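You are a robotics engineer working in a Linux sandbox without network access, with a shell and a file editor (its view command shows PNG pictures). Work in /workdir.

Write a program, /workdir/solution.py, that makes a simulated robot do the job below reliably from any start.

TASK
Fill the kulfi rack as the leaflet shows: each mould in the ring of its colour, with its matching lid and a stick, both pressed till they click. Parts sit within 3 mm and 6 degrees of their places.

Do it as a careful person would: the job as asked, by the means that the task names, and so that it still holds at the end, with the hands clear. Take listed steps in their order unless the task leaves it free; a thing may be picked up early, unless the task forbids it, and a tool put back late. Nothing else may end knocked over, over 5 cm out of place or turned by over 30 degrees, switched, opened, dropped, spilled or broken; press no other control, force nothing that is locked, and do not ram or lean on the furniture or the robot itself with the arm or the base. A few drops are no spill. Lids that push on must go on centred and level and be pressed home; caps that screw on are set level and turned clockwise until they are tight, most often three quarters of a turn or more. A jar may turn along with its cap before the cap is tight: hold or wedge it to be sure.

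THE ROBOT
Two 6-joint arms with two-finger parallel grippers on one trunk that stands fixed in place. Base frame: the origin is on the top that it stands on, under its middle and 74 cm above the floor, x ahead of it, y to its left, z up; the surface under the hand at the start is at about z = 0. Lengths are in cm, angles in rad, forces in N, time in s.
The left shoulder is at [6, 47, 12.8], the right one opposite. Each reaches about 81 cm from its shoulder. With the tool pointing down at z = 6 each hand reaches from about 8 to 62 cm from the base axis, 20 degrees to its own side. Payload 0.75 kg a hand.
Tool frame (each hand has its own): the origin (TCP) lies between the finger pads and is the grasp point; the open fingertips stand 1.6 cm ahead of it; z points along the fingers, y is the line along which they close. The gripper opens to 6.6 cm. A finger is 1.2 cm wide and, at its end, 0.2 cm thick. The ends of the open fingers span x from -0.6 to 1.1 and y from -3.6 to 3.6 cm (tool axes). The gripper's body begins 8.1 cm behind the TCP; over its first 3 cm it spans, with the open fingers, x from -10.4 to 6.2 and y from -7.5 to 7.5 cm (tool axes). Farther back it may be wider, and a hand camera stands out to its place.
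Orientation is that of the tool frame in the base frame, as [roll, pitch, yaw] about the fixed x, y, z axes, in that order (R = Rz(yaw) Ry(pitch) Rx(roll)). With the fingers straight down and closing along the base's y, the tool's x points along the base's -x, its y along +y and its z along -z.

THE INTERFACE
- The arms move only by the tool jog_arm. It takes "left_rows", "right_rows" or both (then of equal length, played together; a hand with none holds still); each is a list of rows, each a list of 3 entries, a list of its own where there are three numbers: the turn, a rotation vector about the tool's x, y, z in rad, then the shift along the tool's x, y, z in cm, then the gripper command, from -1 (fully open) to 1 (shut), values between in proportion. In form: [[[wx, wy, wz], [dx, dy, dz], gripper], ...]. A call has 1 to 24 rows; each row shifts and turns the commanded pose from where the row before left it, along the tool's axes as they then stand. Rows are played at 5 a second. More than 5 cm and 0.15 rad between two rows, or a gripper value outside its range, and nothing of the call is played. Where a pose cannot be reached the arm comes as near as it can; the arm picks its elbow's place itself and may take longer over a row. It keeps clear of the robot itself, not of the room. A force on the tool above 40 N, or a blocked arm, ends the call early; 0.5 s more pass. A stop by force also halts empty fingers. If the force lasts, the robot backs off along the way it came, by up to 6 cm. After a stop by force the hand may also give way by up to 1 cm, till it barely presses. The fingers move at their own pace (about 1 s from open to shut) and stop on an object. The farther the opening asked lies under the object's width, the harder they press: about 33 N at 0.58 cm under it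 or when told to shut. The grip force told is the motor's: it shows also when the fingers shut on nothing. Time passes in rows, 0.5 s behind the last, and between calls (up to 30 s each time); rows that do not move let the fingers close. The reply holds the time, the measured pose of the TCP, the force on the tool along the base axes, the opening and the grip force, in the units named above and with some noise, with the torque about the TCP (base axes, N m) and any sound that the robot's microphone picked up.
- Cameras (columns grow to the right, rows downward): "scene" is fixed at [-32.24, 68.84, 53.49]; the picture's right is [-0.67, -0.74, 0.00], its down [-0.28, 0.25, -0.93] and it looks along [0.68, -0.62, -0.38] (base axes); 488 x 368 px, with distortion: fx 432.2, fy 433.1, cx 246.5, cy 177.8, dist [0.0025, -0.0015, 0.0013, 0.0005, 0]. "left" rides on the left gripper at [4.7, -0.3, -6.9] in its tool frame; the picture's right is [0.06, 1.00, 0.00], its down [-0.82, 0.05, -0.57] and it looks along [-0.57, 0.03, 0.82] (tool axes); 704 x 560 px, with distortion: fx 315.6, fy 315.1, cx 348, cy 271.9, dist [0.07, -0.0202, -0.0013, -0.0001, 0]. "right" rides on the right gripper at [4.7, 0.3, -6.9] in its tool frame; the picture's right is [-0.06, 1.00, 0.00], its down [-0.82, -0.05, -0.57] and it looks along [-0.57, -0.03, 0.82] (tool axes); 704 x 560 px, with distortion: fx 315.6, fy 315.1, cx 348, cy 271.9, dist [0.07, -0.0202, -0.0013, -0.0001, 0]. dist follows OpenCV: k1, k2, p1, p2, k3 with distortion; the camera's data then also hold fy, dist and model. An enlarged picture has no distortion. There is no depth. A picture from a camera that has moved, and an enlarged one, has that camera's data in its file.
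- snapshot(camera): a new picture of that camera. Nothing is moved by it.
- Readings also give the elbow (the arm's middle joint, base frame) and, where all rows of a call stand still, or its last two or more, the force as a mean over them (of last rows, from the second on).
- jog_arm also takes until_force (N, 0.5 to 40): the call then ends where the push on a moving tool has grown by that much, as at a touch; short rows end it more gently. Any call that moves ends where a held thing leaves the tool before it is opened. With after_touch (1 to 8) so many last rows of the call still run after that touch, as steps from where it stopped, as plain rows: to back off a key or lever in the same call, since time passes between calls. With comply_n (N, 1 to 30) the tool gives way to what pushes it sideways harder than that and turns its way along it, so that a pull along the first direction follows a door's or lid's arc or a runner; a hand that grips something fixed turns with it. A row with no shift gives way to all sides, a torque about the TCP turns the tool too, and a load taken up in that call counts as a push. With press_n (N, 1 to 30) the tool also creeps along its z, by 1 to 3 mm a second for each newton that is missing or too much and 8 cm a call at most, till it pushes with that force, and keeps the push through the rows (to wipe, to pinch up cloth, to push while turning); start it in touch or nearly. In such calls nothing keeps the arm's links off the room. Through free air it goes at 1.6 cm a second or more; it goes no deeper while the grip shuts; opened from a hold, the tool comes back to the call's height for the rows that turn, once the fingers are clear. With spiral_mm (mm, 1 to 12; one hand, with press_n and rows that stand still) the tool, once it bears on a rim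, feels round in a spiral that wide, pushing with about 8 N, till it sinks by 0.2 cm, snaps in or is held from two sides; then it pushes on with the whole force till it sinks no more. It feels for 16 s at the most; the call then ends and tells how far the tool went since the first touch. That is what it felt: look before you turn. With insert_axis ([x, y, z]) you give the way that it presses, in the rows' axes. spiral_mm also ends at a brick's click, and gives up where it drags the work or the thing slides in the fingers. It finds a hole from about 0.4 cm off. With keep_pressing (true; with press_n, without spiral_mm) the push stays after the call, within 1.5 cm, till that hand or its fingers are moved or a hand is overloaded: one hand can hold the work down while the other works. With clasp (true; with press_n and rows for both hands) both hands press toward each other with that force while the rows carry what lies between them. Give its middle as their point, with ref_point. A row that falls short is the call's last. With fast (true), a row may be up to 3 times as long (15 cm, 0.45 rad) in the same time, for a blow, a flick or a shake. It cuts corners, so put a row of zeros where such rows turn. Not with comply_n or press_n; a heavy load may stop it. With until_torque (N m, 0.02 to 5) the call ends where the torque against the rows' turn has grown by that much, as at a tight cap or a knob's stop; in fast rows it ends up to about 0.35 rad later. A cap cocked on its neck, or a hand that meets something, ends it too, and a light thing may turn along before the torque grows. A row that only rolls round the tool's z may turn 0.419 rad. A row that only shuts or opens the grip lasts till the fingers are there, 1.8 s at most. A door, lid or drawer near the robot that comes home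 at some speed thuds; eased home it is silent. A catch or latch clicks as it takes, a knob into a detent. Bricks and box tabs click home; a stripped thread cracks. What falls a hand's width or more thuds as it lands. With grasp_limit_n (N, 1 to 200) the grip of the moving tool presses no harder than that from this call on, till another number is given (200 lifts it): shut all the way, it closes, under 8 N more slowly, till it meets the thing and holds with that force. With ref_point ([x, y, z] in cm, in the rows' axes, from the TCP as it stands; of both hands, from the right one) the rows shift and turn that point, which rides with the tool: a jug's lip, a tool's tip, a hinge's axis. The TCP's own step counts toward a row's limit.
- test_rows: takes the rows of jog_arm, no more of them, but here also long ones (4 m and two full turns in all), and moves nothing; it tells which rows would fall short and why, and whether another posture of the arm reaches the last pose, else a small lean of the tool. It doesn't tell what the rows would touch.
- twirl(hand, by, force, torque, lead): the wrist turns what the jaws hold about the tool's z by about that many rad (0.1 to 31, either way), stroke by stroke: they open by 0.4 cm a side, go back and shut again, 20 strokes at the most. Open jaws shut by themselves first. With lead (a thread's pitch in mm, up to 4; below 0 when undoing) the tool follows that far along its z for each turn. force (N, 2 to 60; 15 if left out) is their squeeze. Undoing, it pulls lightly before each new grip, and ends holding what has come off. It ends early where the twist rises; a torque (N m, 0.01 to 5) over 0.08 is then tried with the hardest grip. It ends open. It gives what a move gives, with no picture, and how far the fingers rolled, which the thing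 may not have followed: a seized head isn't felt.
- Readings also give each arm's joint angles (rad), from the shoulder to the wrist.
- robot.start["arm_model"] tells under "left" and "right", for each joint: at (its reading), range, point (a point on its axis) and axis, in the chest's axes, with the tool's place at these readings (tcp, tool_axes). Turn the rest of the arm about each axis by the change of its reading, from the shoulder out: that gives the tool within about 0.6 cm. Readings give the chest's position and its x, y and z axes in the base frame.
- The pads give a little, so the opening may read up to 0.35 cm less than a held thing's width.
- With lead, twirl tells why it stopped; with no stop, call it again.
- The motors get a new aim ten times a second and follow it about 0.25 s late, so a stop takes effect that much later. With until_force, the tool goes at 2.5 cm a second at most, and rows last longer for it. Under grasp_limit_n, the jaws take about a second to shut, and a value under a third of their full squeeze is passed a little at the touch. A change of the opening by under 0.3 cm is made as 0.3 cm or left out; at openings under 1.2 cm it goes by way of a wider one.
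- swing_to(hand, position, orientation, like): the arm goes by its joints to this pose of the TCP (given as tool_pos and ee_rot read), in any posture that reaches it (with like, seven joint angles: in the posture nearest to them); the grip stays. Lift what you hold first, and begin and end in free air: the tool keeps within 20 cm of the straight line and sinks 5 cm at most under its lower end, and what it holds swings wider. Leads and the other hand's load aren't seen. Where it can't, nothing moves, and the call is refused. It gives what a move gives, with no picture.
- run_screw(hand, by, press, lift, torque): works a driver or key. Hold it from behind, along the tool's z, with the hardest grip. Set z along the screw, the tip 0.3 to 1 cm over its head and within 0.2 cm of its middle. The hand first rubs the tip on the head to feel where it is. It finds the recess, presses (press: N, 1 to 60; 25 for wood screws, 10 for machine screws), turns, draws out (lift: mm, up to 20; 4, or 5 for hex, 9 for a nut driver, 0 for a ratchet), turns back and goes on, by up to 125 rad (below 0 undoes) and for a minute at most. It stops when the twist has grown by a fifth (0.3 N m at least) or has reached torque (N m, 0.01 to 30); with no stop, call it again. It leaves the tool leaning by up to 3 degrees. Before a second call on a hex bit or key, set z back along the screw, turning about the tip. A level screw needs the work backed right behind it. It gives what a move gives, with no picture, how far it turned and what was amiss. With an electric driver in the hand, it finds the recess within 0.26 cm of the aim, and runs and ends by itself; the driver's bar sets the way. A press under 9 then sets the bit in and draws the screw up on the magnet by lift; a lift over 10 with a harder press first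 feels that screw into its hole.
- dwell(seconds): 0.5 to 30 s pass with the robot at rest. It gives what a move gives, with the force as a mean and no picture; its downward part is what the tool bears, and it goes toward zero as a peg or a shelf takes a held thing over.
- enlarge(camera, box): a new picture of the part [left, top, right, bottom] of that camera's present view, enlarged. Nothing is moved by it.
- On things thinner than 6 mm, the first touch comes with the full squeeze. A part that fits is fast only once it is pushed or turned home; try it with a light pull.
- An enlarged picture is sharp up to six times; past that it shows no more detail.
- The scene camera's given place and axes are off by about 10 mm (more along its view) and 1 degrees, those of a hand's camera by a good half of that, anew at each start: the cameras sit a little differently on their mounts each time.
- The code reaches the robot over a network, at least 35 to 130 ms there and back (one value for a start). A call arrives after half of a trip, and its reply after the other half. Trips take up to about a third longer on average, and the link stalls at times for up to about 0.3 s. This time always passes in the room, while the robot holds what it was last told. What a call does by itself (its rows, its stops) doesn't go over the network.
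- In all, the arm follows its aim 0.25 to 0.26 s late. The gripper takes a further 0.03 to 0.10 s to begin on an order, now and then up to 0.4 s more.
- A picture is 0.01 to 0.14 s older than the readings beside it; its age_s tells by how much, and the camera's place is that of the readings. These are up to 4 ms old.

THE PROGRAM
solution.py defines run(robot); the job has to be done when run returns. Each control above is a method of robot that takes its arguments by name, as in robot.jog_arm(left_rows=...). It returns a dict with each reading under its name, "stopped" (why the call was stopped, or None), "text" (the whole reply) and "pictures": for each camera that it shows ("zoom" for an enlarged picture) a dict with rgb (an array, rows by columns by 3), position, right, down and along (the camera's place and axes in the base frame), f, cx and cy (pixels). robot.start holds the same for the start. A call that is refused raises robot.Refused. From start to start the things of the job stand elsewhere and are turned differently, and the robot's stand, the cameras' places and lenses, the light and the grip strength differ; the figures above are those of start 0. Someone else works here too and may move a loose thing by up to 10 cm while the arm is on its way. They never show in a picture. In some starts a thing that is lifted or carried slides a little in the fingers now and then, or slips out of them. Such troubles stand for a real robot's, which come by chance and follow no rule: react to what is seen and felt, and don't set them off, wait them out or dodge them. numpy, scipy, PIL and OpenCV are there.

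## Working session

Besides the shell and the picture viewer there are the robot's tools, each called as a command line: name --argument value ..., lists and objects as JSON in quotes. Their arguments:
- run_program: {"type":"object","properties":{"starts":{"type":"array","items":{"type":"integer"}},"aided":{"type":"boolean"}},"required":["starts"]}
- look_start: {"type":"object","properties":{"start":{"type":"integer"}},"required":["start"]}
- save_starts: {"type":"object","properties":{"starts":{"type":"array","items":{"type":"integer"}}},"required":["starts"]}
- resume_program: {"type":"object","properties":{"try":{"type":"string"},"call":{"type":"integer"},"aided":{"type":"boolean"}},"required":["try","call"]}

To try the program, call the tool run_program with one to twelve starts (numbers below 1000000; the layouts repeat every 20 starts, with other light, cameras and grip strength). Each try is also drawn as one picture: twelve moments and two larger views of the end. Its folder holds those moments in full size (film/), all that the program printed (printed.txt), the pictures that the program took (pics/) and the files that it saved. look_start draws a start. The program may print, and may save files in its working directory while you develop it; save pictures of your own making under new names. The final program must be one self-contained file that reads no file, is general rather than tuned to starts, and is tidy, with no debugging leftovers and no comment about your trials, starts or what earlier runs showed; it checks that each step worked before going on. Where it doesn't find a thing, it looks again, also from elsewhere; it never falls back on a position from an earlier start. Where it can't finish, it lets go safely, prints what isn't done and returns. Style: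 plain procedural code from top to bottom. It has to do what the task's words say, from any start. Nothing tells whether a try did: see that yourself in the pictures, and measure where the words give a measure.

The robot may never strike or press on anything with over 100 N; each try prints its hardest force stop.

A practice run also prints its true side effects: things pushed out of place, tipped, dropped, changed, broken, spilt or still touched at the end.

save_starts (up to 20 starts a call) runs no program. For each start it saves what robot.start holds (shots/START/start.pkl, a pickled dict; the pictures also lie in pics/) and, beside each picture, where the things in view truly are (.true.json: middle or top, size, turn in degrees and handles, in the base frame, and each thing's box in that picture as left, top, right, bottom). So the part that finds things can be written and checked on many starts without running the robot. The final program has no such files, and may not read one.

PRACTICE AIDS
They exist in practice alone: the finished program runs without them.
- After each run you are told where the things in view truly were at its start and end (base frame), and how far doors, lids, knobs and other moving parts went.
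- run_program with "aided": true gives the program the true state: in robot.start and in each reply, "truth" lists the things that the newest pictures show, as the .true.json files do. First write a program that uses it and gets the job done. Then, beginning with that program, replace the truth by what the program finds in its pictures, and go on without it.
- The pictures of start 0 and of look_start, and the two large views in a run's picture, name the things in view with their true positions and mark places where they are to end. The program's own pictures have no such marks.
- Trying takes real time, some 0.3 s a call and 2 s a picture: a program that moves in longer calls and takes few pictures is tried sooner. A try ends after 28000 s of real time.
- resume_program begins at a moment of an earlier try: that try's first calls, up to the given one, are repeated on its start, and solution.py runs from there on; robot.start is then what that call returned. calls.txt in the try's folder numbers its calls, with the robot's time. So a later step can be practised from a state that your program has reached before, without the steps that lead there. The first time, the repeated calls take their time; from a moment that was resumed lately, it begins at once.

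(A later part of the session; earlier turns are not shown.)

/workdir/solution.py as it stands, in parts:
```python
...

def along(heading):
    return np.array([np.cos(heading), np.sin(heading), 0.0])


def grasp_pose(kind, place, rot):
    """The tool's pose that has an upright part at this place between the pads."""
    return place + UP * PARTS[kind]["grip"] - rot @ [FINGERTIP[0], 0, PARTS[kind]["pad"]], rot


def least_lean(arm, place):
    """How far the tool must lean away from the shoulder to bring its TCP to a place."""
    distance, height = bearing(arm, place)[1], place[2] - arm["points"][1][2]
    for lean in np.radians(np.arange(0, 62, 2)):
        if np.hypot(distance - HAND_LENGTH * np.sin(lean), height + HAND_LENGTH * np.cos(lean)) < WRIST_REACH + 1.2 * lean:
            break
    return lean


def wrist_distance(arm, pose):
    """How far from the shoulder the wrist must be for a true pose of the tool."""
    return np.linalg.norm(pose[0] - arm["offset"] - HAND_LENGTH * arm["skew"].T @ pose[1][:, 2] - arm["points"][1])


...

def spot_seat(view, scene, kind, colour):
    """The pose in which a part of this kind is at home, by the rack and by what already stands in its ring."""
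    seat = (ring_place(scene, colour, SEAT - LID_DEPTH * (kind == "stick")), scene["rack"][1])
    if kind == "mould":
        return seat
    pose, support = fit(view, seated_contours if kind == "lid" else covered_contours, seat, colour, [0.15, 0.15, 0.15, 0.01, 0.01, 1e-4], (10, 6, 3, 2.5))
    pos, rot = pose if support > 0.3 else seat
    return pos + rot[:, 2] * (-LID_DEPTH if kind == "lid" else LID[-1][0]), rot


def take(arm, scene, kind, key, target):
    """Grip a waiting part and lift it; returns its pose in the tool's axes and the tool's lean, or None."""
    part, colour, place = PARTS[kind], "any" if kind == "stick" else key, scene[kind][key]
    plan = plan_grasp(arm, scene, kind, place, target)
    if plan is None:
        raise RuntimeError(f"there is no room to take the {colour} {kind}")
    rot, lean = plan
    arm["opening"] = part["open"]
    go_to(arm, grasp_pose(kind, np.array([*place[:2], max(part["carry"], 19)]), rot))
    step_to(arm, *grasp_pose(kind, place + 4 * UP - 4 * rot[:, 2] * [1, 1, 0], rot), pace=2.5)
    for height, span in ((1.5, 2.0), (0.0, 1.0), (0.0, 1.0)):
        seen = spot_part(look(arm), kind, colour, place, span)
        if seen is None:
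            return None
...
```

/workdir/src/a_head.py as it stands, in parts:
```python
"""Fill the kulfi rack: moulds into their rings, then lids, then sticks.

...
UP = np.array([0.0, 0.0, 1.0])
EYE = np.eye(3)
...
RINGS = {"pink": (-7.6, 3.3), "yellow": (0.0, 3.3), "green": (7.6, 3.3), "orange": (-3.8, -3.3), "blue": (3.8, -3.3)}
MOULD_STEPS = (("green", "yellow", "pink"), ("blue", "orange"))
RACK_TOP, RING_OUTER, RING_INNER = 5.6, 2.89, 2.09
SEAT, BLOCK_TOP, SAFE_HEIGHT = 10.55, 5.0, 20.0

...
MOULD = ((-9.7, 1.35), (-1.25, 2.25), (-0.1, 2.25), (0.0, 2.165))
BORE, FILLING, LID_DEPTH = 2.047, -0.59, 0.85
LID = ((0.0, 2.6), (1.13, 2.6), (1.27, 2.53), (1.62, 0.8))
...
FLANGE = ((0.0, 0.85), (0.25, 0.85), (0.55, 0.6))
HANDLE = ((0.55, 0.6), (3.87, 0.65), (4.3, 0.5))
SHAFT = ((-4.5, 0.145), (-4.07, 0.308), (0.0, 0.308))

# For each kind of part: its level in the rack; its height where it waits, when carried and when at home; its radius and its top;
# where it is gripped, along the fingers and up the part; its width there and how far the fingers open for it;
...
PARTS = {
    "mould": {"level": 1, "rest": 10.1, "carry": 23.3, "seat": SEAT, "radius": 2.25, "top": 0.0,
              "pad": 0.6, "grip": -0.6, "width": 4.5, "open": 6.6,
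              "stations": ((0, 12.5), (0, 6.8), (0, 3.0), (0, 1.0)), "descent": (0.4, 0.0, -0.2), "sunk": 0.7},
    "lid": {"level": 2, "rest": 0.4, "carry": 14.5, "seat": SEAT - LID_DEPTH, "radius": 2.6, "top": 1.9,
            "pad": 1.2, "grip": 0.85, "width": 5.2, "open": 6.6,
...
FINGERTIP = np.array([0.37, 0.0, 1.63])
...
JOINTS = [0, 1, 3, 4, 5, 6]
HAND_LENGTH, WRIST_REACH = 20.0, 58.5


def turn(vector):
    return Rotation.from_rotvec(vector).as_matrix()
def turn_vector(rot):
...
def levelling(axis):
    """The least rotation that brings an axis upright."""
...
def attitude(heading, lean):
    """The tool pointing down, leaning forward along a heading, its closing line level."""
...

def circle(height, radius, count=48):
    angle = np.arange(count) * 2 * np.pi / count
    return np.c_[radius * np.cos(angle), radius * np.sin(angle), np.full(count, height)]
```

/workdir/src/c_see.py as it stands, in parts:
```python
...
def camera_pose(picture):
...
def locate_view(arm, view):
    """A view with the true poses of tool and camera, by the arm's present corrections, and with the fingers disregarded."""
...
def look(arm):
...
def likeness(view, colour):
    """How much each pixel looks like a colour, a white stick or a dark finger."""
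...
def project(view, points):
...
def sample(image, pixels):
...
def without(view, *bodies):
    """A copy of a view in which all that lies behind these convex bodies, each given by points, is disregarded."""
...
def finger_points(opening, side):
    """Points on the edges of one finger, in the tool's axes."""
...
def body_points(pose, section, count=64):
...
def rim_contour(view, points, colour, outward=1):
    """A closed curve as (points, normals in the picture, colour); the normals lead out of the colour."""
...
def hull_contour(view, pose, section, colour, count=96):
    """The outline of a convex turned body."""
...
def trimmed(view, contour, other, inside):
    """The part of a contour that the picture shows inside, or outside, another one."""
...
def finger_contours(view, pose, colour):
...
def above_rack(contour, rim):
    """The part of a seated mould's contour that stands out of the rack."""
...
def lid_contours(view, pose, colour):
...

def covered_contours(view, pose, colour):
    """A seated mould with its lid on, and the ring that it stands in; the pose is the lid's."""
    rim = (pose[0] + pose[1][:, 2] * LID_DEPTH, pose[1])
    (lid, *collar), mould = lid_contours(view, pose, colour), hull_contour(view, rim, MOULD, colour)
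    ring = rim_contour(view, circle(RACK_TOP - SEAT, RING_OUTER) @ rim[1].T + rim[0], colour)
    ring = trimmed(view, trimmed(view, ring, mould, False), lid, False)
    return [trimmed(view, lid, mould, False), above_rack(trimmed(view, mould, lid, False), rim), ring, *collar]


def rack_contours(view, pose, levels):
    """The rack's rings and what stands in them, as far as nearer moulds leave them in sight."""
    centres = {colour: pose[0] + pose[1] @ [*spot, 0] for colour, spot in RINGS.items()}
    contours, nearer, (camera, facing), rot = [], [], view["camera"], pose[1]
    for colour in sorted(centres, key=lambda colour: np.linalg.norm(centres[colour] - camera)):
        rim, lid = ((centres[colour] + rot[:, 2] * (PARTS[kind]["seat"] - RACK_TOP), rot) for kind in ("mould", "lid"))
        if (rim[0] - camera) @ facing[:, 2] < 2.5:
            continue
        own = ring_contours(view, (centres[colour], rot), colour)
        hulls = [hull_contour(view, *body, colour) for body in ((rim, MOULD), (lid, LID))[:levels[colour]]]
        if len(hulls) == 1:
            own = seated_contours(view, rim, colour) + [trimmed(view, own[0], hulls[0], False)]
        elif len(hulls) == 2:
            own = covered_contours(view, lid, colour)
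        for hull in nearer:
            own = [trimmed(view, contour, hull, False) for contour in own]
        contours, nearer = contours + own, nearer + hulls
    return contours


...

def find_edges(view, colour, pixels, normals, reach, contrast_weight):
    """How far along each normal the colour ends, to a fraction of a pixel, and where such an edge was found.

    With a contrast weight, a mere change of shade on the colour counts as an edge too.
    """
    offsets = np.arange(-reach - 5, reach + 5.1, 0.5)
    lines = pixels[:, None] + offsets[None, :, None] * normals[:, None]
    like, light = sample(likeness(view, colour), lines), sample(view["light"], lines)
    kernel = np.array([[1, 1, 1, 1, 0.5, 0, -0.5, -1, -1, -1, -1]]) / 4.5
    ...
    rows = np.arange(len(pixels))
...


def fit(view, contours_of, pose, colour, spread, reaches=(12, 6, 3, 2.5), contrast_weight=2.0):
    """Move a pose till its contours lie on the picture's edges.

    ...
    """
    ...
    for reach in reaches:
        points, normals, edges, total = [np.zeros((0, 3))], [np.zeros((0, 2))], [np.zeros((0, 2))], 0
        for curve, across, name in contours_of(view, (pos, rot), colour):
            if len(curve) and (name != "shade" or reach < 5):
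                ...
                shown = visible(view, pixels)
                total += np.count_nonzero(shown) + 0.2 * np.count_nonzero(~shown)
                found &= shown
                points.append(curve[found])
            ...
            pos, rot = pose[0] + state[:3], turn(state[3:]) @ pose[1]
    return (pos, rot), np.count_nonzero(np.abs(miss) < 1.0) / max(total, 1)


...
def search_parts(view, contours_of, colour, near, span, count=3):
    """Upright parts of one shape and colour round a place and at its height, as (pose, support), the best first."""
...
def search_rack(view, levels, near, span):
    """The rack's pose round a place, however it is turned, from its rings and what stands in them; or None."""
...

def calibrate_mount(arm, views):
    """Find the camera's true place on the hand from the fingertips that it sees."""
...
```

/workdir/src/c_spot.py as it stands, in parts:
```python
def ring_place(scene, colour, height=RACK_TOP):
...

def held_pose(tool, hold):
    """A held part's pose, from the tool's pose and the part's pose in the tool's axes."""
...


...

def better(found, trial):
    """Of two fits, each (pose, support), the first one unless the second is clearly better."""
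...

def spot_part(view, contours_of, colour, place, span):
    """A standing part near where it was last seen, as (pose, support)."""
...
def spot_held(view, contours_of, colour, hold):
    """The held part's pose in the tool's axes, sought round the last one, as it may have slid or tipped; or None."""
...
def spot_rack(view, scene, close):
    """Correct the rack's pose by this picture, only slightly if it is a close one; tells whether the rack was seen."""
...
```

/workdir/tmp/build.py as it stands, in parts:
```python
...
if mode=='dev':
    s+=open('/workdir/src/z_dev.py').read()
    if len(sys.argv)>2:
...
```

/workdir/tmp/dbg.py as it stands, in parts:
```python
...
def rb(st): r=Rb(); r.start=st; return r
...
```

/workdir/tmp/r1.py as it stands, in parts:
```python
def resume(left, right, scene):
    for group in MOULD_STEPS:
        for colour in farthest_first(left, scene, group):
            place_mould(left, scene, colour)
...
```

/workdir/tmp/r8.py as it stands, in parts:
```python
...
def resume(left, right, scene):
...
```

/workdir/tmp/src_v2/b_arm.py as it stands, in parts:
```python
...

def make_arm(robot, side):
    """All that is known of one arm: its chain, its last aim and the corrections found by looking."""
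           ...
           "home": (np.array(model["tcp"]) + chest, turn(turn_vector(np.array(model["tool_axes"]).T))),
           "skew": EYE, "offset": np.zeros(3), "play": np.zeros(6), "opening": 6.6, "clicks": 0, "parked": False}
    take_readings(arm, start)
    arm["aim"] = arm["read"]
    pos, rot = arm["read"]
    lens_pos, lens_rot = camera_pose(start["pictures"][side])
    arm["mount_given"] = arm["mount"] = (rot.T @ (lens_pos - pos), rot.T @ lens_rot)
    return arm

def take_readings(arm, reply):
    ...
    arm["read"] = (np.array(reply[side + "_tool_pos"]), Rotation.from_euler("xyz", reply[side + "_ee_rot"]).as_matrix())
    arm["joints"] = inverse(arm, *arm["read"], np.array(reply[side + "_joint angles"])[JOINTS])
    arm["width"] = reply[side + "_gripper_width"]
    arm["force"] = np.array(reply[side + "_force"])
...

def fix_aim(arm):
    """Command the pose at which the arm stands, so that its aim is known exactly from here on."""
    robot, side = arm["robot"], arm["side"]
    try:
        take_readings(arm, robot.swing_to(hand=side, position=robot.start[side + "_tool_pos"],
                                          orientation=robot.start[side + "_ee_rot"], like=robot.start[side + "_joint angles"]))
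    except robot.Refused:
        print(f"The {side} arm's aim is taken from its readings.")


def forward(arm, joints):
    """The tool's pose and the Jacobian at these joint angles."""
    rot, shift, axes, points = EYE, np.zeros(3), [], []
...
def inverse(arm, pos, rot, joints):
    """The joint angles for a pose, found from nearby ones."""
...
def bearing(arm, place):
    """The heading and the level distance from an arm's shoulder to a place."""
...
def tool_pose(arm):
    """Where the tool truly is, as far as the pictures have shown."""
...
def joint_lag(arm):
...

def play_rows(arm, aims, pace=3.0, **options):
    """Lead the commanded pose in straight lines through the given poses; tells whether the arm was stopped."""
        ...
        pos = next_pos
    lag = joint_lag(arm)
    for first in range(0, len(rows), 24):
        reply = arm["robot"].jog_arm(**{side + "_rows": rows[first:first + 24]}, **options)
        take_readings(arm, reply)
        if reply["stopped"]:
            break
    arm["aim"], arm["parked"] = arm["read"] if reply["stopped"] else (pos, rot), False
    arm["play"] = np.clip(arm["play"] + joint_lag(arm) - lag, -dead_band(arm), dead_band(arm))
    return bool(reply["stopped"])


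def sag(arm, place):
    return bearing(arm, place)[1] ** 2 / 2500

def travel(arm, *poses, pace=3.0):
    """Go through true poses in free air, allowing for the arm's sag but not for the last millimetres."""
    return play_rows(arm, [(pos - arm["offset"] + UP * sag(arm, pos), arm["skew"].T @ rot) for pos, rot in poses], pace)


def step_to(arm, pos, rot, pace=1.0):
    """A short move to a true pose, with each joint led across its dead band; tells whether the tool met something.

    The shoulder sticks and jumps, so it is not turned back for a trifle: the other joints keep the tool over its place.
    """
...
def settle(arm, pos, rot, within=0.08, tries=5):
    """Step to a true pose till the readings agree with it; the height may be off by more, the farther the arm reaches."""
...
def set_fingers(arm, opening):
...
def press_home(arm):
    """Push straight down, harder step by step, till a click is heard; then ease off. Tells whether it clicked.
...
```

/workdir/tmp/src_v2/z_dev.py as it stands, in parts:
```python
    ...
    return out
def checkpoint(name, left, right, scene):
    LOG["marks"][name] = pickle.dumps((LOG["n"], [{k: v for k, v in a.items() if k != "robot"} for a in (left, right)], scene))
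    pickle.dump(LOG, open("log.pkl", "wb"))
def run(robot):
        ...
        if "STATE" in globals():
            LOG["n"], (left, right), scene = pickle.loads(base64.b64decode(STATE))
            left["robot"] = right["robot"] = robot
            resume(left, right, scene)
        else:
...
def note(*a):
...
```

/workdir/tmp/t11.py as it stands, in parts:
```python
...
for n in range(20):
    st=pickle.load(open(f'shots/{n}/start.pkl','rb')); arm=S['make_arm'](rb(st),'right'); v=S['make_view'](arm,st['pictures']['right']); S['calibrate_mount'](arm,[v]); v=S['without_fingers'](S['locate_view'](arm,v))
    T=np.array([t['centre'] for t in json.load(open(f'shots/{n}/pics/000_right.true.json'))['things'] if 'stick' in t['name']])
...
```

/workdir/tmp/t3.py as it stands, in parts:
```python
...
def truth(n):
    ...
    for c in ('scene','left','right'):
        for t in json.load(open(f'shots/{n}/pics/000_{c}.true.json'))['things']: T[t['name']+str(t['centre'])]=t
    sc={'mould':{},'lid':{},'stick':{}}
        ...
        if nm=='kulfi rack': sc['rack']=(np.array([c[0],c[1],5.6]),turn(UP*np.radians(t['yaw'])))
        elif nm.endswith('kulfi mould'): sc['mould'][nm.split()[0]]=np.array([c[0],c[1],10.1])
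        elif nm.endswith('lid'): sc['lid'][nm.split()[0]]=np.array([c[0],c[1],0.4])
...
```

View /workdir/tmp/a.png

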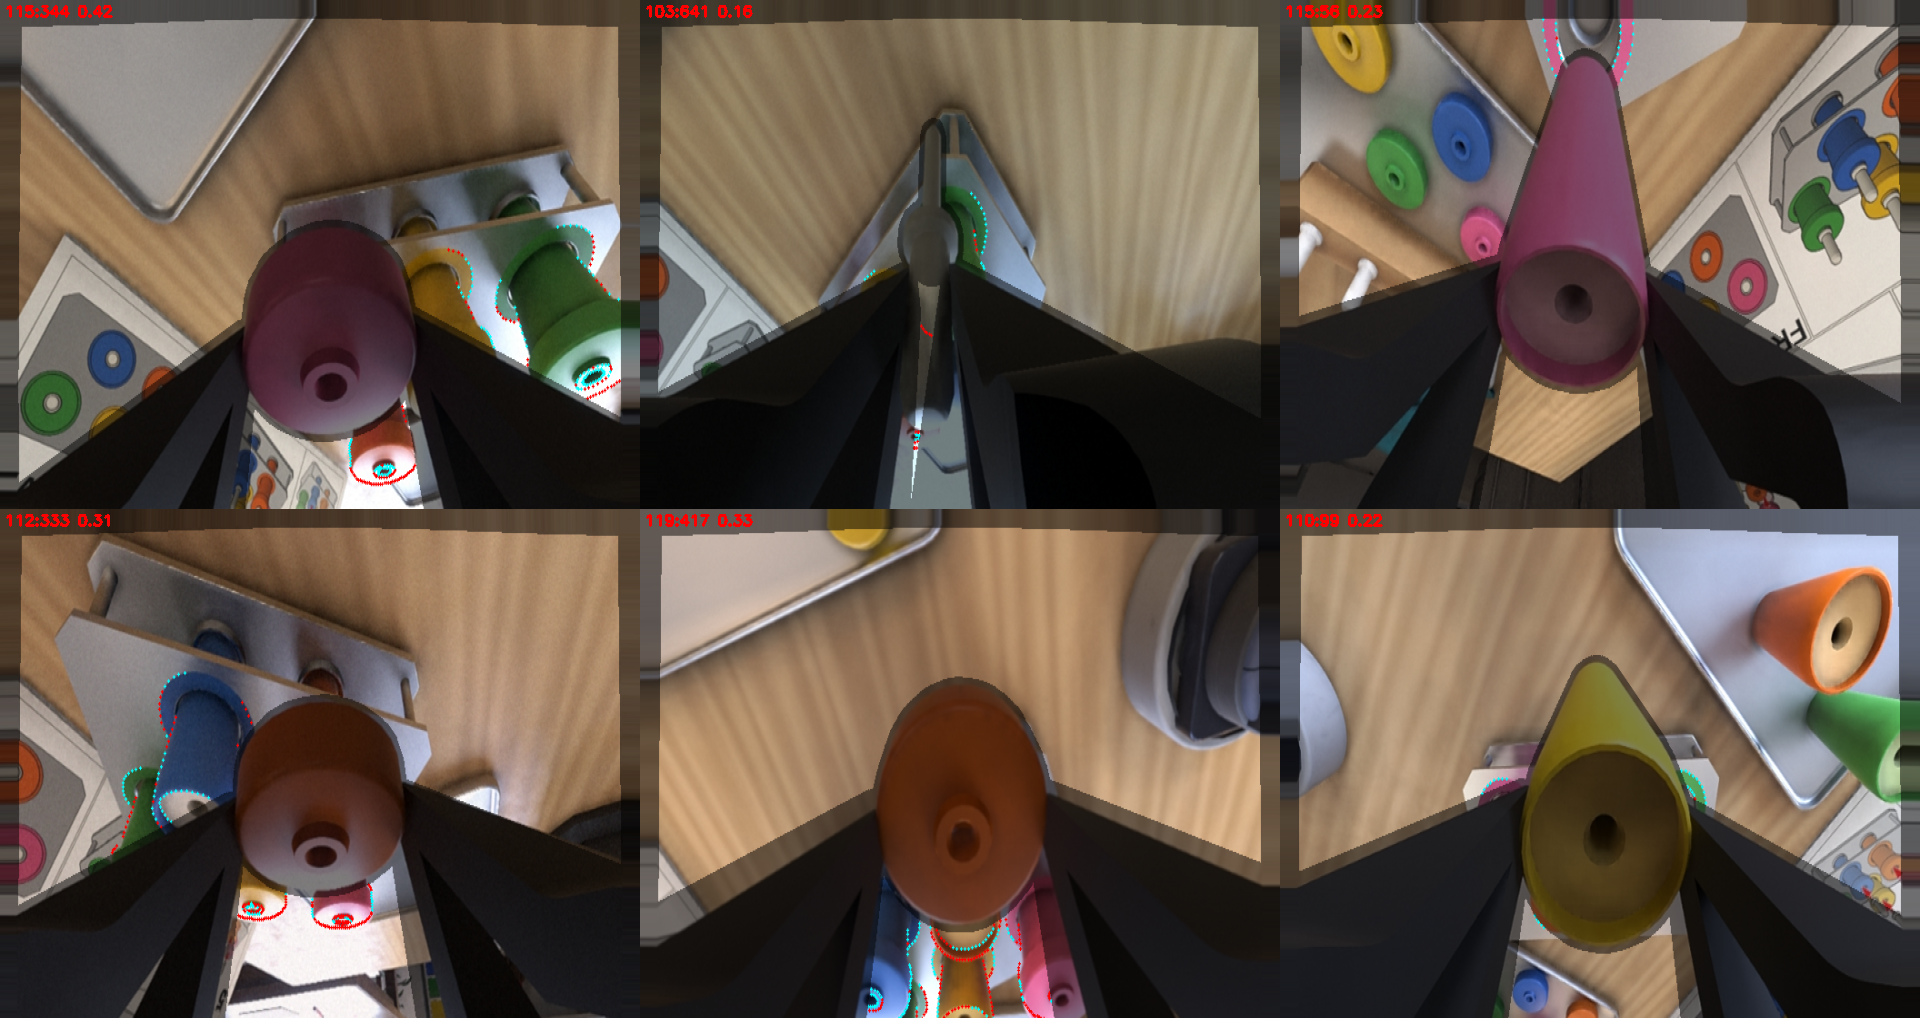

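```bash
cd /workdir; python3 - <<'E'
def edit(p):
    global s,path; path=p; s=open(p).read()
def save(): open(path,'w').write(s)
def sub(a,b):
    global s
    assert s.count(a)==1,(s.count(a),a); s=s.replace(a,b)
def between(a,b,new):
    global s
    i=s.index(a); j=s.index(b,i) if b else len(s); s=s[:i]+new+s[j:]
edit('src/c_see.py')
sub('''        points, normals, edges, total = [np.zeros((0, 3))], [np.zeros((0, 2))], [np.zeros((0, 2))], 0
''','''        points, normals, edges, in_sight, total = [np.zeros((0, 3))], [np.zeros((0, 2))], [np.zeros((0, 2))], 0, 0
''')
sub('''                total += np.count_nonzero(shown) + 0.2 * np.count_nonzero(~shown)
''','''                in_sight, total = in_sight + np.count_nonzero(shown), total + len(shown)
''')
sub('''np.count_nonzero(np.abs(miss) < 1.0) / max(total, 1)''','''np.count_nonzero(np.abs(miss) < 1.0) / (in_sight + np.clip(0.2 * (total - in_sight), 1, 40))''')
between('def calibrate_mount',None,'''def calibrate_mount(arm, view):
    """Find the camera's true place on the hand from the fingertips that it sees; tells whether they were seen."""
    view = {**view, "hidden": view["border"]}
    pos, rot = view["tool"]
    shifts = np.stack(np.meshgrid(*[np.arange(-1.92, 1.93, 0.16)] * 3), -1).reshape(-1, 1, 3)
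    contours = finger_contours(view, (pos, rot), "dark")
    points, normals = (np.vstack([contour[part] for contour in contours]) for part in (0, 1))
    pixels, dark = project(view, points + shifts), cv2.GaussianBlur(likeness(view, "dark"), (0, 0), 2)
    shift = shifts[(sample(dark, pixels - 4 * normals) - sample(dark, pixels + 4 * normals)).mean(1).argmax(), 0]
    tool, support = fit(view, finger_contours, (pos + shift, rot), "dark", [1, 1, 1, 0.01, 0.01, 0.01], (8, 4, 2.5), 0.0)
    if support > 0.7:
        arm["mount"] = hold_of(tool, view["camera"])
    return support > 0.7
''')
save()

edit('src/c_spot.py')
between('def held_pose','def better','')
s+='''

def spot_seat(view, scene, kind, colour):
    """The pose in which a part of this kind is at home in a ring, and whether what carries it there was seen."""
    rot = scene["rack"][1]
    if kind == "mould":
        return (ring_place(scene, colour, SEAT), rot), False
    contours_of, below = (seated_contours, SEAT) if kind == "lid" else (covered_contours, SEAT - LID_DEPTH)
    guess = (ring_place(scene, colour, below), rot)
    pose, support = fit(view, contours_of, guess, colour, [0.15, 0.15, 0.15, 0.01, 0.01, 1e-4], (10, 6, 3, 2.5))
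    pos, rot = pose if support > 0.3 else guess
    note("seat", support)
    return (pos + rot[:, 2] * (PARTS[kind]["seat"] - below), rot), support > 0.3


def spot_placed(view, scene, kind, colour):
    """The pose of the part of this kind that stands in a ring, or None if the picture shows none there."""
    seat = spot_seat(view, scene, kind, colour)[0]
    contours_of = {"mould": seated_contours, "lid": capping_contours, "stick": stick_contours}[kind]
    pose, support = spot_part(view, contours_of, "any" if kind == "stick" else colour, seat[0], 0.7)
    note("placed", kind, colour, support, pose[0] - seat[0])
    return pose if support > 0.5 and np.linalg.norm(pose[0] - seat[0]) < 1.0 else None
'''
save()

edit('src/c_see.py')
between('def covered_contours','def rack_contours','''def capping_contours(view, pose, colour):
    """A lid on its mould."""
    lid, *collar = lid_contours(view, pose, colour)
    return [trimmed(view, lid, hull_contour(view, (pose[0] + pose[1][:, 2] * LID_DEPTH, pose[1]), MOULD, colour), False), *collar]


def covered_contours(view, pose, colour):
    """A seated mould with its lid on, and the ring that it stands in; the pose is the lid's."""
    rim = (pose[0] + pose[1][:, 2] * LID_DEPTH, pose[1])
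    lid, mould = hull_contour(view, pose, LID, colour), hull_contour(view, rim, MOULD, colour)
    ring = rim_contour(view, circle(RACK_TOP - SEAT, RING_OUTER) @ rim[1].T + rim[0], colour)
    ring = trimmed(view, trimmed(view, ring, mould, False), lid, False)
    return [above_rack(trimmed(view, mould, lid, False), rim), ring, *capping_contours(view, pose, colour)]


''')
save()

edit('src/a_head.py')
sub('''def circle(''','''def along(heading):
    return np.array([np.cos(heading), np.sin(heading), 0.0])


def at_height(place, height):
    return np.array([place[0], place[1], height], float)


def raised(pose, height):
    return pose[0] + UP * height, pose[1]


def held_pose(tool, hold):
    """A held thing's pose, from the tool's pose and the thing's pose in the tool's axes."""
    return tool[0] + tool[1] @ hold[0], tool[1] @ hold[1]


def hold_of(tool, thing):
    return tool[1].T @ (thing[0] - tool[0]), tool[1].T @ thing[1]


def circle(''')
save()

edit('src/b_arm.py')
sub('''"opening": 6.6, "clicks": 0, "parked": False}
    take_readings(arm, start)
    arm["aim"] = arm["read"]
    pos, rot = arm["read"]
    lens_pos, lens_rot = camera_pose(start["pictures"][side])
    arm["mount_given"] = arm["mount"] = (rot.T @ (lens_pos - pos), rot.T @ lens_rot)
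''','''"opening": 6.6, "clicks": 0,
           "parked": False, "aim_known": False, "load": None}
    take_readings(arm, start)
    arm["aim"] = arm["read"]
    arm["mount_given"] = arm["mount"] = hold_of(arm["read"], camera_pose(start["pictures"][side]))
''')
sub('''    arm["joints"] = inverse(arm, *arm["read"], np.array(reply[side + "_joint angles"])[JOINTS])
''','''    arm["angles"] = list(reply[side + "_joint angles"])
    arm["joints"] = inverse(arm, *arm["read"], np.array(arm["angles"])[JOINTS])
''')
between('def fix_aim','def forward','''def fix_aim(arm):
    """Command outright the pose that the arm is thought to aim at, since all rows count from the commanded pose."""
    robot, (pos, rot) = arm["robot"], arm["aim"]
    try:
        take_readings(arm, robot.swing_to(hand=arm["side"], position=pos.tolist(), like=arm["angles"],
                                          orientation=Rotation.from_matrix(rot).as_euler("xyz").tolist()))
        arm["aim_known"] = True
    except robot.Refused:
        arm["aim_known"] = False


''')
between('    lag = joint_lag(arm)\n    for first','    arm["play"] = np.clip','''    lag = joint_lag(arm)
    for first in range(0, len(rows), 24):
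        reply = arm["robot"].jog_arm(**{side + "_rows": rows[first:first + 24]})
        take_readings(arm, reply)
        if reply["stopped"]:
            pos, rot = arm["read"]
            break
        if any("out of reach" in key for key in reply):
            (pos, rot, _), arm["aim_known"] = forward(arm, arm["joints"] + lag), False
            break
    arm["aim"], arm["parked"] = (pos, rot), False
''')
sub("def play_rows(arm, aims, pace=3.0, **options):","def play_rows(arm, aims, pace=3.0):")
between('def travel','def step_to','''def travel(arm, *poses, pace=3.0):
    """Go through true poses in free air, allowing for the arm's sag but not for the last millimetres."""
    stopped = play_rows(arm, [(pos - arm["offset"] + UP * sag(arm, pos), arm["skew"].T @ rot) for pos, rot in poses], pace)
    if not arm["aim_known"]:
        fix_aim(arm)
    return stopped


''')
save()
E
cat > src/d_plan.py <<'E'

# ---------------------------------------------------------------- planning

def grasp_pose(kind, place, rot):
    """The tool's pose that has an upright part at this place between the pads."""
    return place + UP * PARTS[kind]["grip"] - rot @ [FINGERTIP[0], 0, PARTS[kind]["pad"]], rot


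def carry_pose(kind, place, rot):
    return grasp_pose(kind, at_height(place, PARTS[kind]["carry"]), rot)


def viewing_pose(arm, kind, target, lean):
    """The pose in which a carried part is high over its target and the camera sees past it."""
    heading = bearing(arm, target)[0]
    return carry_pose(kind, target - along(heading) * max(0, 10 * lean - 1), attitude(heading, lean))


def least_lean(arm, place):
    """How far the tool must lean away from the shoulder to bring its TCP to a place."""
    distance, height = bearing(arm, place)[1], place[2] - arm["points"][1][2]
    for lean in np.radians(np.arange(0, 62, 2)):
        if np.hypot(distance - HAND_LENGTH * np.sin(lean), height + HAND_LENGTH * np.cos(lean)) < WRIST_REACH + 1.2 * lean:
            break
    return lean


def lean_for(arm, kind, place):
    """How far the tool must lean to hold a part over a place, high enough to enter a ring."""
    over = at_height(place, PARTS[kind]["seat"] + PARTS[kind]["stations"][0][1])
    return least_lean(arm, grasp_pose(kind, over, attitude(bearing(arm, place)[0], 0.5))[0])


def wrist_distance(arm, pose):
    """How far from the shoulder the wrist must be for a true pose of the tool."""
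    return np.linalg.norm(pose[0] - arm["offset"] - HAND_LENGTH * arm["skew"].T @ pose[1][:, 2] - arm["points"][1])


def obstacles(scene, spared):
    """Upright cylinders (x, y, radius, top) round all that stands on the table, but for what stands at one place."""
    pos, rot = scene["rack"]
    parts = [(kind, place) for kind in PARTS for _, place in scene["waiting"][kind]]
    parts += [(kind, ring_place(scene, colour, part["seat"])) for kind, part in PARTS.items()
              for colour in RINGS if scene["levels"][colour] >= part["level"]]
    rows = [(*place[:2], PARTS[kind]["radius"], place[2] + PARTS[kind]["top"]) for kind, place in parts if np.linalg.norm((place - spared)[:2]) > 1.5]
    rows += [(*(pos + rot @ [x, y, 0])[:2], 4.6, RACK_TOP) for x in (-7.6, -2.5, 2.5, 7.6) for y in (-3.3, 3.3)]
    rows += [(*place[:2], 3.0, BLOCK_TOP) for _, place in scene["waiting"]["stick"]]
    rows += [(*place[:2], 2.5, 0.0) for place in scene["trays"]] + [(*spared[:2], 2.5, 0.0)]
    # The robot's post, and whatever lies beyond the parts: the leaflet ahead, other things to the right.
    far, right = max(x + radius for x, _, radius, _ in rows), min(y - radius for _, y, radius, _ in rows)
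    rows += [(0, 0, 5, 40), (30, right - 204, 200, 8)] + [(far + 199 + top / 2, 0, 200, top) for top in (5, 10, 15, 20, 27)]
    return np.array([row for row in rows if row[3] > 0])


def hand_points(opening):
    """Points on the gripper's body, its camera and its fingers, in the tool's axes."""
    body = [(x, y, z) for x in np.linspace(-10.4, 6.2, 8) for y in np.linspace(-7.5, 7.5, 7) for z in (-8.1, -11.1, -14)
            if x > -4 or abs(y) < 3]
    return np.vstack([body, finger_points(opening, -1), finger_points(opening, 1), [(5.5, y, -6.5) for y in (-1.5, 0, 1.5)]])


def clearance(pose, opening, cylinders):
    points = (hand_points(opening) @ pose[1].T + pose[0])[:, None]
    aside = np.linalg.norm(points[..., :2] - cylinders[:, :2], axis=2) - cylinders[:, 2]
    return np.maximum(aside, points[..., 2] - cylinders[:, 3]).min()


def follow(arm, joints, poses):
    """Lead the joints along straight lines through poses; returns their least margin to limits and to a straight wrist."""
    margin = np.inf
    for pos, rot in poses:
        start, facing, _ = forward(arm, joints)
        spin = turn_vector(rot @ facing.T)
        count = int(2 + np.linalg.norm(pos - start) / 6 + np.linalg.norm(spin) / 0.3)
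        for share in np.arange(1, count + 1) / count:
            aim = start + share * (pos - start)
            joints = inverse(arm, aim, turn(share * spin) @ facing, joints)
            margin = min(margin, (joints - arm["range"][:, 0]).min(), (arm["range"][:, 1] - joints).min(), joints[4] - 0.15)
            if margin < 0 or np.linalg.norm(forward(arm, joints)[0] - aim) > 0.1:
                return -1.0
    return margin


def upright_pose(arm, pos):
    """An easy pose near a place, with the tool pointing down."""
    heading, distance = bearing(arm, pos)
    return pos - along(heading) * max(0, distance - 42), attitude(heading, 0)


def route_to(arm, pose):
    """Poses that lead the empty hand to a pose: straight, or with the tool upright on the way."""
    if follow(arm, arm["joints"], [pose]) > 0.05:
        return [pose]
    return [upright_pose(arm, tool_pose(arm)[0]), upright_pose(arm, pose[0]), pose]


def hover_pose(kind, place, rot):
    """The pose from which the open hand comes down on a part."""
    return grasp_pose(kind, at_height(place, max(PARTS[kind]["carry"], 18.5)), rot)


def attitudes(arm, scene, kind, place, leans):
    """The tool's attitudes in which the hand has room at a part's place, the best first, as (rotation, lean).

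    The leans to choose from come as (lean, cost).
    """
    radial, cylinders, options = bearing(arm, place)[0], obstacles(scene, place), []
    for lean, cost in leans:
        for swing in np.radians(np.arange(-140, 141, 10)):
            room = clearance(grasp_pose(kind, place, attitude(radial + swing, lean)), PARTS[kind]["open"], cylinders)
            if room > 0.2:
                options.append((min(room, 2.0) - 0.3 * abs(swing) - cost, radial + swing, lean))
    return [(attitude(heading, lean), lean) for _, heading, lean in sorted(options, reverse=True)]


def plan_move(arm, scene, kind, place, target):
    """How to take a part so that it can be set down upright at a target, in the rack or on the table.

    Returns the tool's rotation at the place, its rotation at the target and its lean; or None.
    """
    least = max(lean_for(arm, kind, place), lean_for(arm, kind, target))
    leans = [(least + more, cost) for more, cost in ((0.0, 0.25 * (least > 0)), (0.06, 0.1), (0.14, 0.5), (0.24, 1.0))]
    easy = upright_pose(arm, at_height(place, SAFE_HEIGHT))
    joints = inverse(arm, *easy, arm["zero"] + np.eye(6)[0] * (bearing(arm, place)[0] - arm["zero"][0]))
    for rot, lean in attitudes(arm, scene, kind, place, leans):
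        low = grasp_pose(kind, place, rot)
        if in_rack(scene, target):
            endings = [[viewing_pose(arm, kind, target, lean)]]
        else:
            endings = [[carry_pose(kind, target, last), grasp_pose(kind, target, last)] for last, _ in attitudes(arm, scene, kind, target, [(lean, 0)])[:1]]
        for ending in endings:
            if follow(arm, joints, [hover_pose(kind, place, rot), low, carry_pose(kind, place, rot), *ending]) > 0.15:
                return rot, ending[0][1], lean
    return None


def in_rack(scene, place, margin=0.0):
    local = (place - scene["rack"][0]) @ scene["rack"][1]
    return abs(local[0]) < 11.5 + margin and abs(local[1]) < 7 + margin


def halfway_spots(arms, scene, kind):
    """Free places on the table between the trays, where one arm may leave a part for the other; the handiest first."""
    spots = [np.array([x, y, PARTS[kind]["rest"] - TRAY_FLOOR]) for x in range(14, 45, 2) for y in range(-6, 11, 2)]
    spots = [spot for spot in spots if not in_rack(scene, spot, 4.5) and min(np.linalg.norm((spot - place)[:2]) for place in scene["trays"]) > 12.5]
    return sorted(spots, key=lambda spot: max(bearing(arm, spot)[1] for arm in arms) - 0.5 * min(spot[0], 20))[:12]


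def choose_move(arms, scene, kind, places, target, most_lean):
    """The arm, the place and the plan for bringing a part from one of these places to a target with the least lean; or None."""
    options = [(max(lean_for(arm, kind, place), lean_for(arm, kind, target)), place[0], arm, place) for arm in arms for place in places]
    for lean, _, arm, place in sorted(options, key=lambda option: option[:2]):
        plan = plan_move(arm, scene, kind, place, target) if lean < most_lean else None
        if plan:
            return arm, place, plan
    return None
E
cat > src/e_survey.py <<'E'

# ---------------------------------------------------------------- finding things

def rise(arm, height):
    """Lift the TCP to a height, drawing it toward the shoulder as far as the reach asks."""
    pos, rot = tool_pose(arm)
    if pos[2] < height - 1:
        wrist = at_height(pos, height) - HAND_LENGTH * rot[:, 2]
        heading, distance = bearing(arm, wrist)
        excess = distance - np.sqrt((WRIST_REACH + 0.5) ** 2 - (wrist[2] - arm["points"][1][2]) ** 2)
        travel(arm, (at_height(pos, height) - along(heading) * max(0, excess), rot))


def go_to(arm, pose):
    """Bring the hand to a pose, over the tops of all things; tells whether it was stopped."""
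    rise(arm, SAFE_HEIGHT)
    return travel(arm, *([pose] if arm["load"] else route_to(arm, pose)), pace=4.0)


def park(arm):
    if not arm["parked"]:
        go_to(arm, (np.array([24.0, np.sign(arm["points"][1][1]) * 42, 25.0]), attitude(0, 0)))
        arm["parked"] = True


def make_way(arms, arm):
    """Park the other arm."""
    park(arms[arm is arms[0]])


def look_from(arm, pos, heading, lean=0.0):
    """A picture from this place, or from as near to it as the arm reaches."""
    way, distance = bearing(arm, pos)
    reach = np.sqrt(WRIST_REACH ** 2 - (pos[2] + HAND_LENGTH - arm["points"][1][2]) ** 2) + HAND_LENGTH * np.sin(lean)
    go_to(arm, (pos - along(way) * max(0, distance - reach), attitude(heading, lean)))
    arm["robot"].dwell(seconds=0.5)
    return look(arm)


def find_rack(arm, scene):
    """Look for the rack round its last place, from several sides if need be. A held part stays upright."""
    lean, ahead = (arm["load"]["lean"], 20 * arm["load"]["lean"]) if arm["load"] else (0.0, 11.0)
    middle = scene["rack"][0] if "rack" in scene else np.array([32.0, 6.0, 0.0])
    for x, y in ((0, 0), (-11, 0), (11, 0), (0, -13), (0, 13), (-5, 6), (5, -6)):
        spot = at_height(middle + [x, y, 0], 25)
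        spot[0] = np.clip(spot[0], 19, 46)
        heading = bearing(arm, spot)[0]
        view = look_from(arm, spot - ahead * along(heading), heading, lean)
        if arm["mount"] is arm["mount_given"] and not calibrate_mount(arm, view):
            continue
        rack = search_rack(locate_view(arm, view), scene["levels"], spot, 16)
        if rack is not None:
            scene["rack"] = rack
            return
    raise RuntimeError("the rack was not found")


def calibrate(arm, scene):
    """Find how the tool truly stands against its readings, and the rack's pose, from three pictures of the rack."""
    for _ in range(4):
        find_rack(arm, scene)
        centre = scene["rack"][0]
        heading, distance = bearing(arm, centre)
        views = []
        for back, aside in ((0, -8), (0, 8), (9, 0)):
            spot = centre - along(heading) * (max(7, distance - 50) + back) + along(heading + np.pi / 2) * aside
            views.append(look_from(arm, at_height(spot, 21), heading - aside / 30))
        racks = [search_rack(view, scene["levels"], centre, 3) for view in views]
        if any(rack is None for rack in racks):
            continue
        seen = np.array([(view["tool"][0] - pos) @ rot for view, (pos, rot) in zip(views, racks)])
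        read = np.array([view["read"][0] for view in views])
        moments = (seen - seen.mean(0)).T @ (read - read.mean(0))
        facing = turn(UP * np.arctan2(moments[0, 1] - moments[1, 0], moments[0, 0] + moments[1, 1]))
        centres = read - seen @ facing.T
        if np.abs(centres - centres.mean(0)).max() < 0.6:
            skews = [facing @ rot.T @ view["tool"][1] @ view["read"][1].T for view, (_, rot) in zip(views, racks)]
            arm["skew"] = Rotation.from_matrix(skews).mean().as_matrix()
            arm["offset"] = UP * (RACK_TOP - centres[:, 2].mean())
            scene["rack"] = (centres.mean(0) + arm["offset"], facing)
            return
    raise RuntimeError("the rack was not seen well enough")


def missing(scene, kind):
    """The colours of the rings that still lack a part of this kind."""
    return [colour for colour in RINGS if scene["levels"][colour] < PARTS[kind]["level"]]


def survey(arms, scene, kind, needed=None):
    """Find the waiting parts of one kind: first over their tray, then farther and farther from it.

    The search ends when all are found or, after the first pictures, when the needed one is.
    """
    part, wanted, found = PARTS[kind], missing(scene, kind), {}
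    rows = (34, 20, 48, 6, -8, -22) if kind == "mould" else (-18, -4, -32, 10, 24, 38)
    for index, (x, y) in enumerate((x, y) for y in rows for x in (21, 34, 45, 11) if np.hypot(x, y) > 20):
        arm = arms[y < 4]
        make_way(arms, arm)
        view = look_from(arm, np.array([x, y, 27.0 if kind == "mould" else 22.0]), 0)
        for colour, count in [("white", 8)] if kind == "stick" else [(colour, 3) for colour in wanted]:
            for (place, _), support in search_parts(view, STANDING[kind], colour, np.array([x + 5, y, part["rest"]]), 18, count):
                key = colour
                if kind == "stick":
                    key = next((key for key in found if np.linalg.norm(found[key][1] - place) < 2.2), len(found))
                if support > found.get(key, [0.5])[0] and not in_rack(scene, place):
                    found[key] = (support, at_height(place, part["rest"]))
        sure = [key for key in found if found[key][0] > 0.6]
        if len(sure) >= len(wanted) or (index >= 2 and needed and (sure if kind == "stick" else needed in sure)):
            break
    best = sorted(found, key=lambda key: -found[key][0])[:len(wanted)]
    scene["waiting"][kind] = [("any" if kind == "stick" else key, found[key][1]) for key in best]
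    scene["trays"] += [found[key][1] for key in best]
E
cat > src/f_steps.py <<'E'

# ---------------------------------------------------------------- taking and placing

def holding(arm):
    """Whether the fingers still stand as far apart as the load is wide."""
    return arm["load"] is not None and abs(arm["width"] - PARTS[arm["load"]["kind"]]["width"]) < 0.45


def withdraw(arm, height):
    pos, rot = tool_pose(arm)
    step_to(arm, pos + UP * height - height * rot[:, 2] * [1, 1, 0], rot, pace=1.5)


def let_go(arm):
    kind, arm["load"] = arm["load"]["kind"], None
    set_fingers(arm, min(6.6, PARTS[kind]["width"] + (1.8 if kind == "stick" else 1.0)))
    withdraw(arm, 4.5)


def lift(arm):
    """Bring the load up to where it is carried, straight up while it is in a hole."""
    part, (pos, rot) = PARTS[arm["load"]["kind"]], tool_pose(arm)
    height = part["carry"] - held_pose((pos, rot), arm["load"]["hold"])[0][2]
    step_to(arm, pos + UP * min(height, 5.5), rot, pace=1.5)
    if holding(arm) and height > 6:
        travel(arm, (pos + UP * height, rot))


def take(arm, kind, colour, place, rot, lean):
    """Grip a standing part and lift it; tells whether the hand has it."""
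    arm["opening"], first = PARTS[kind]["open"], 8.5 if kind == "lid" else 4.0
    if go_to(arm, hover_pose(kind, place, rot)):
        return False
    step_to(arm, *grasp_pose(kind, place + first * (UP - rot[:, 2] * [1, 1, 0]), rot), pace=2.5)
    for height in [height for height in (4.0, 1.5, 0.0, 0.0) if height < first]:
        seen, support = spot_part(look(arm), STANDING[kind], colour, place, 2.0 if height else 1.0)
        note("spot", support)
        if support < 0.5:
            return False
        place = seen[0]
        settle(arm, *grasp_pose(kind, place + height * UP - (height > 2) * height * rot[:, 2] * [1, 1, 0], rot), 0.1 + 0.04 * height)
    arm["load"] = {"kind": kind, "colour": colour, "hold": hold_of(tool_pose(arm), seen), "place": place, "rot": rot, "lean": lean}
    set_fingers(arm, 0.0)
    if holding(arm):
        lift(arm)
    if not holding(arm):
        let_go(arm)
    return holding(arm)


def over_seat(arm, seat, height):
    """The tool's pose that has the load on the axis of its seat, at a height over it.

    Where that is out of reach, the load leans as little as need be and only its lower end is on the axis.
    """
    rot, hold, foot = tool_pose(arm)[1], arm["load"]["hold"], BODIES[arm["load"]["kind"]][0][0][0]
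    rot = levelling(seat[1][:, 2]).T @ levelling((rot @ hold[1])[:, 2]) @ rot
    for lean in np.arange(0, 0.25, 0.01):
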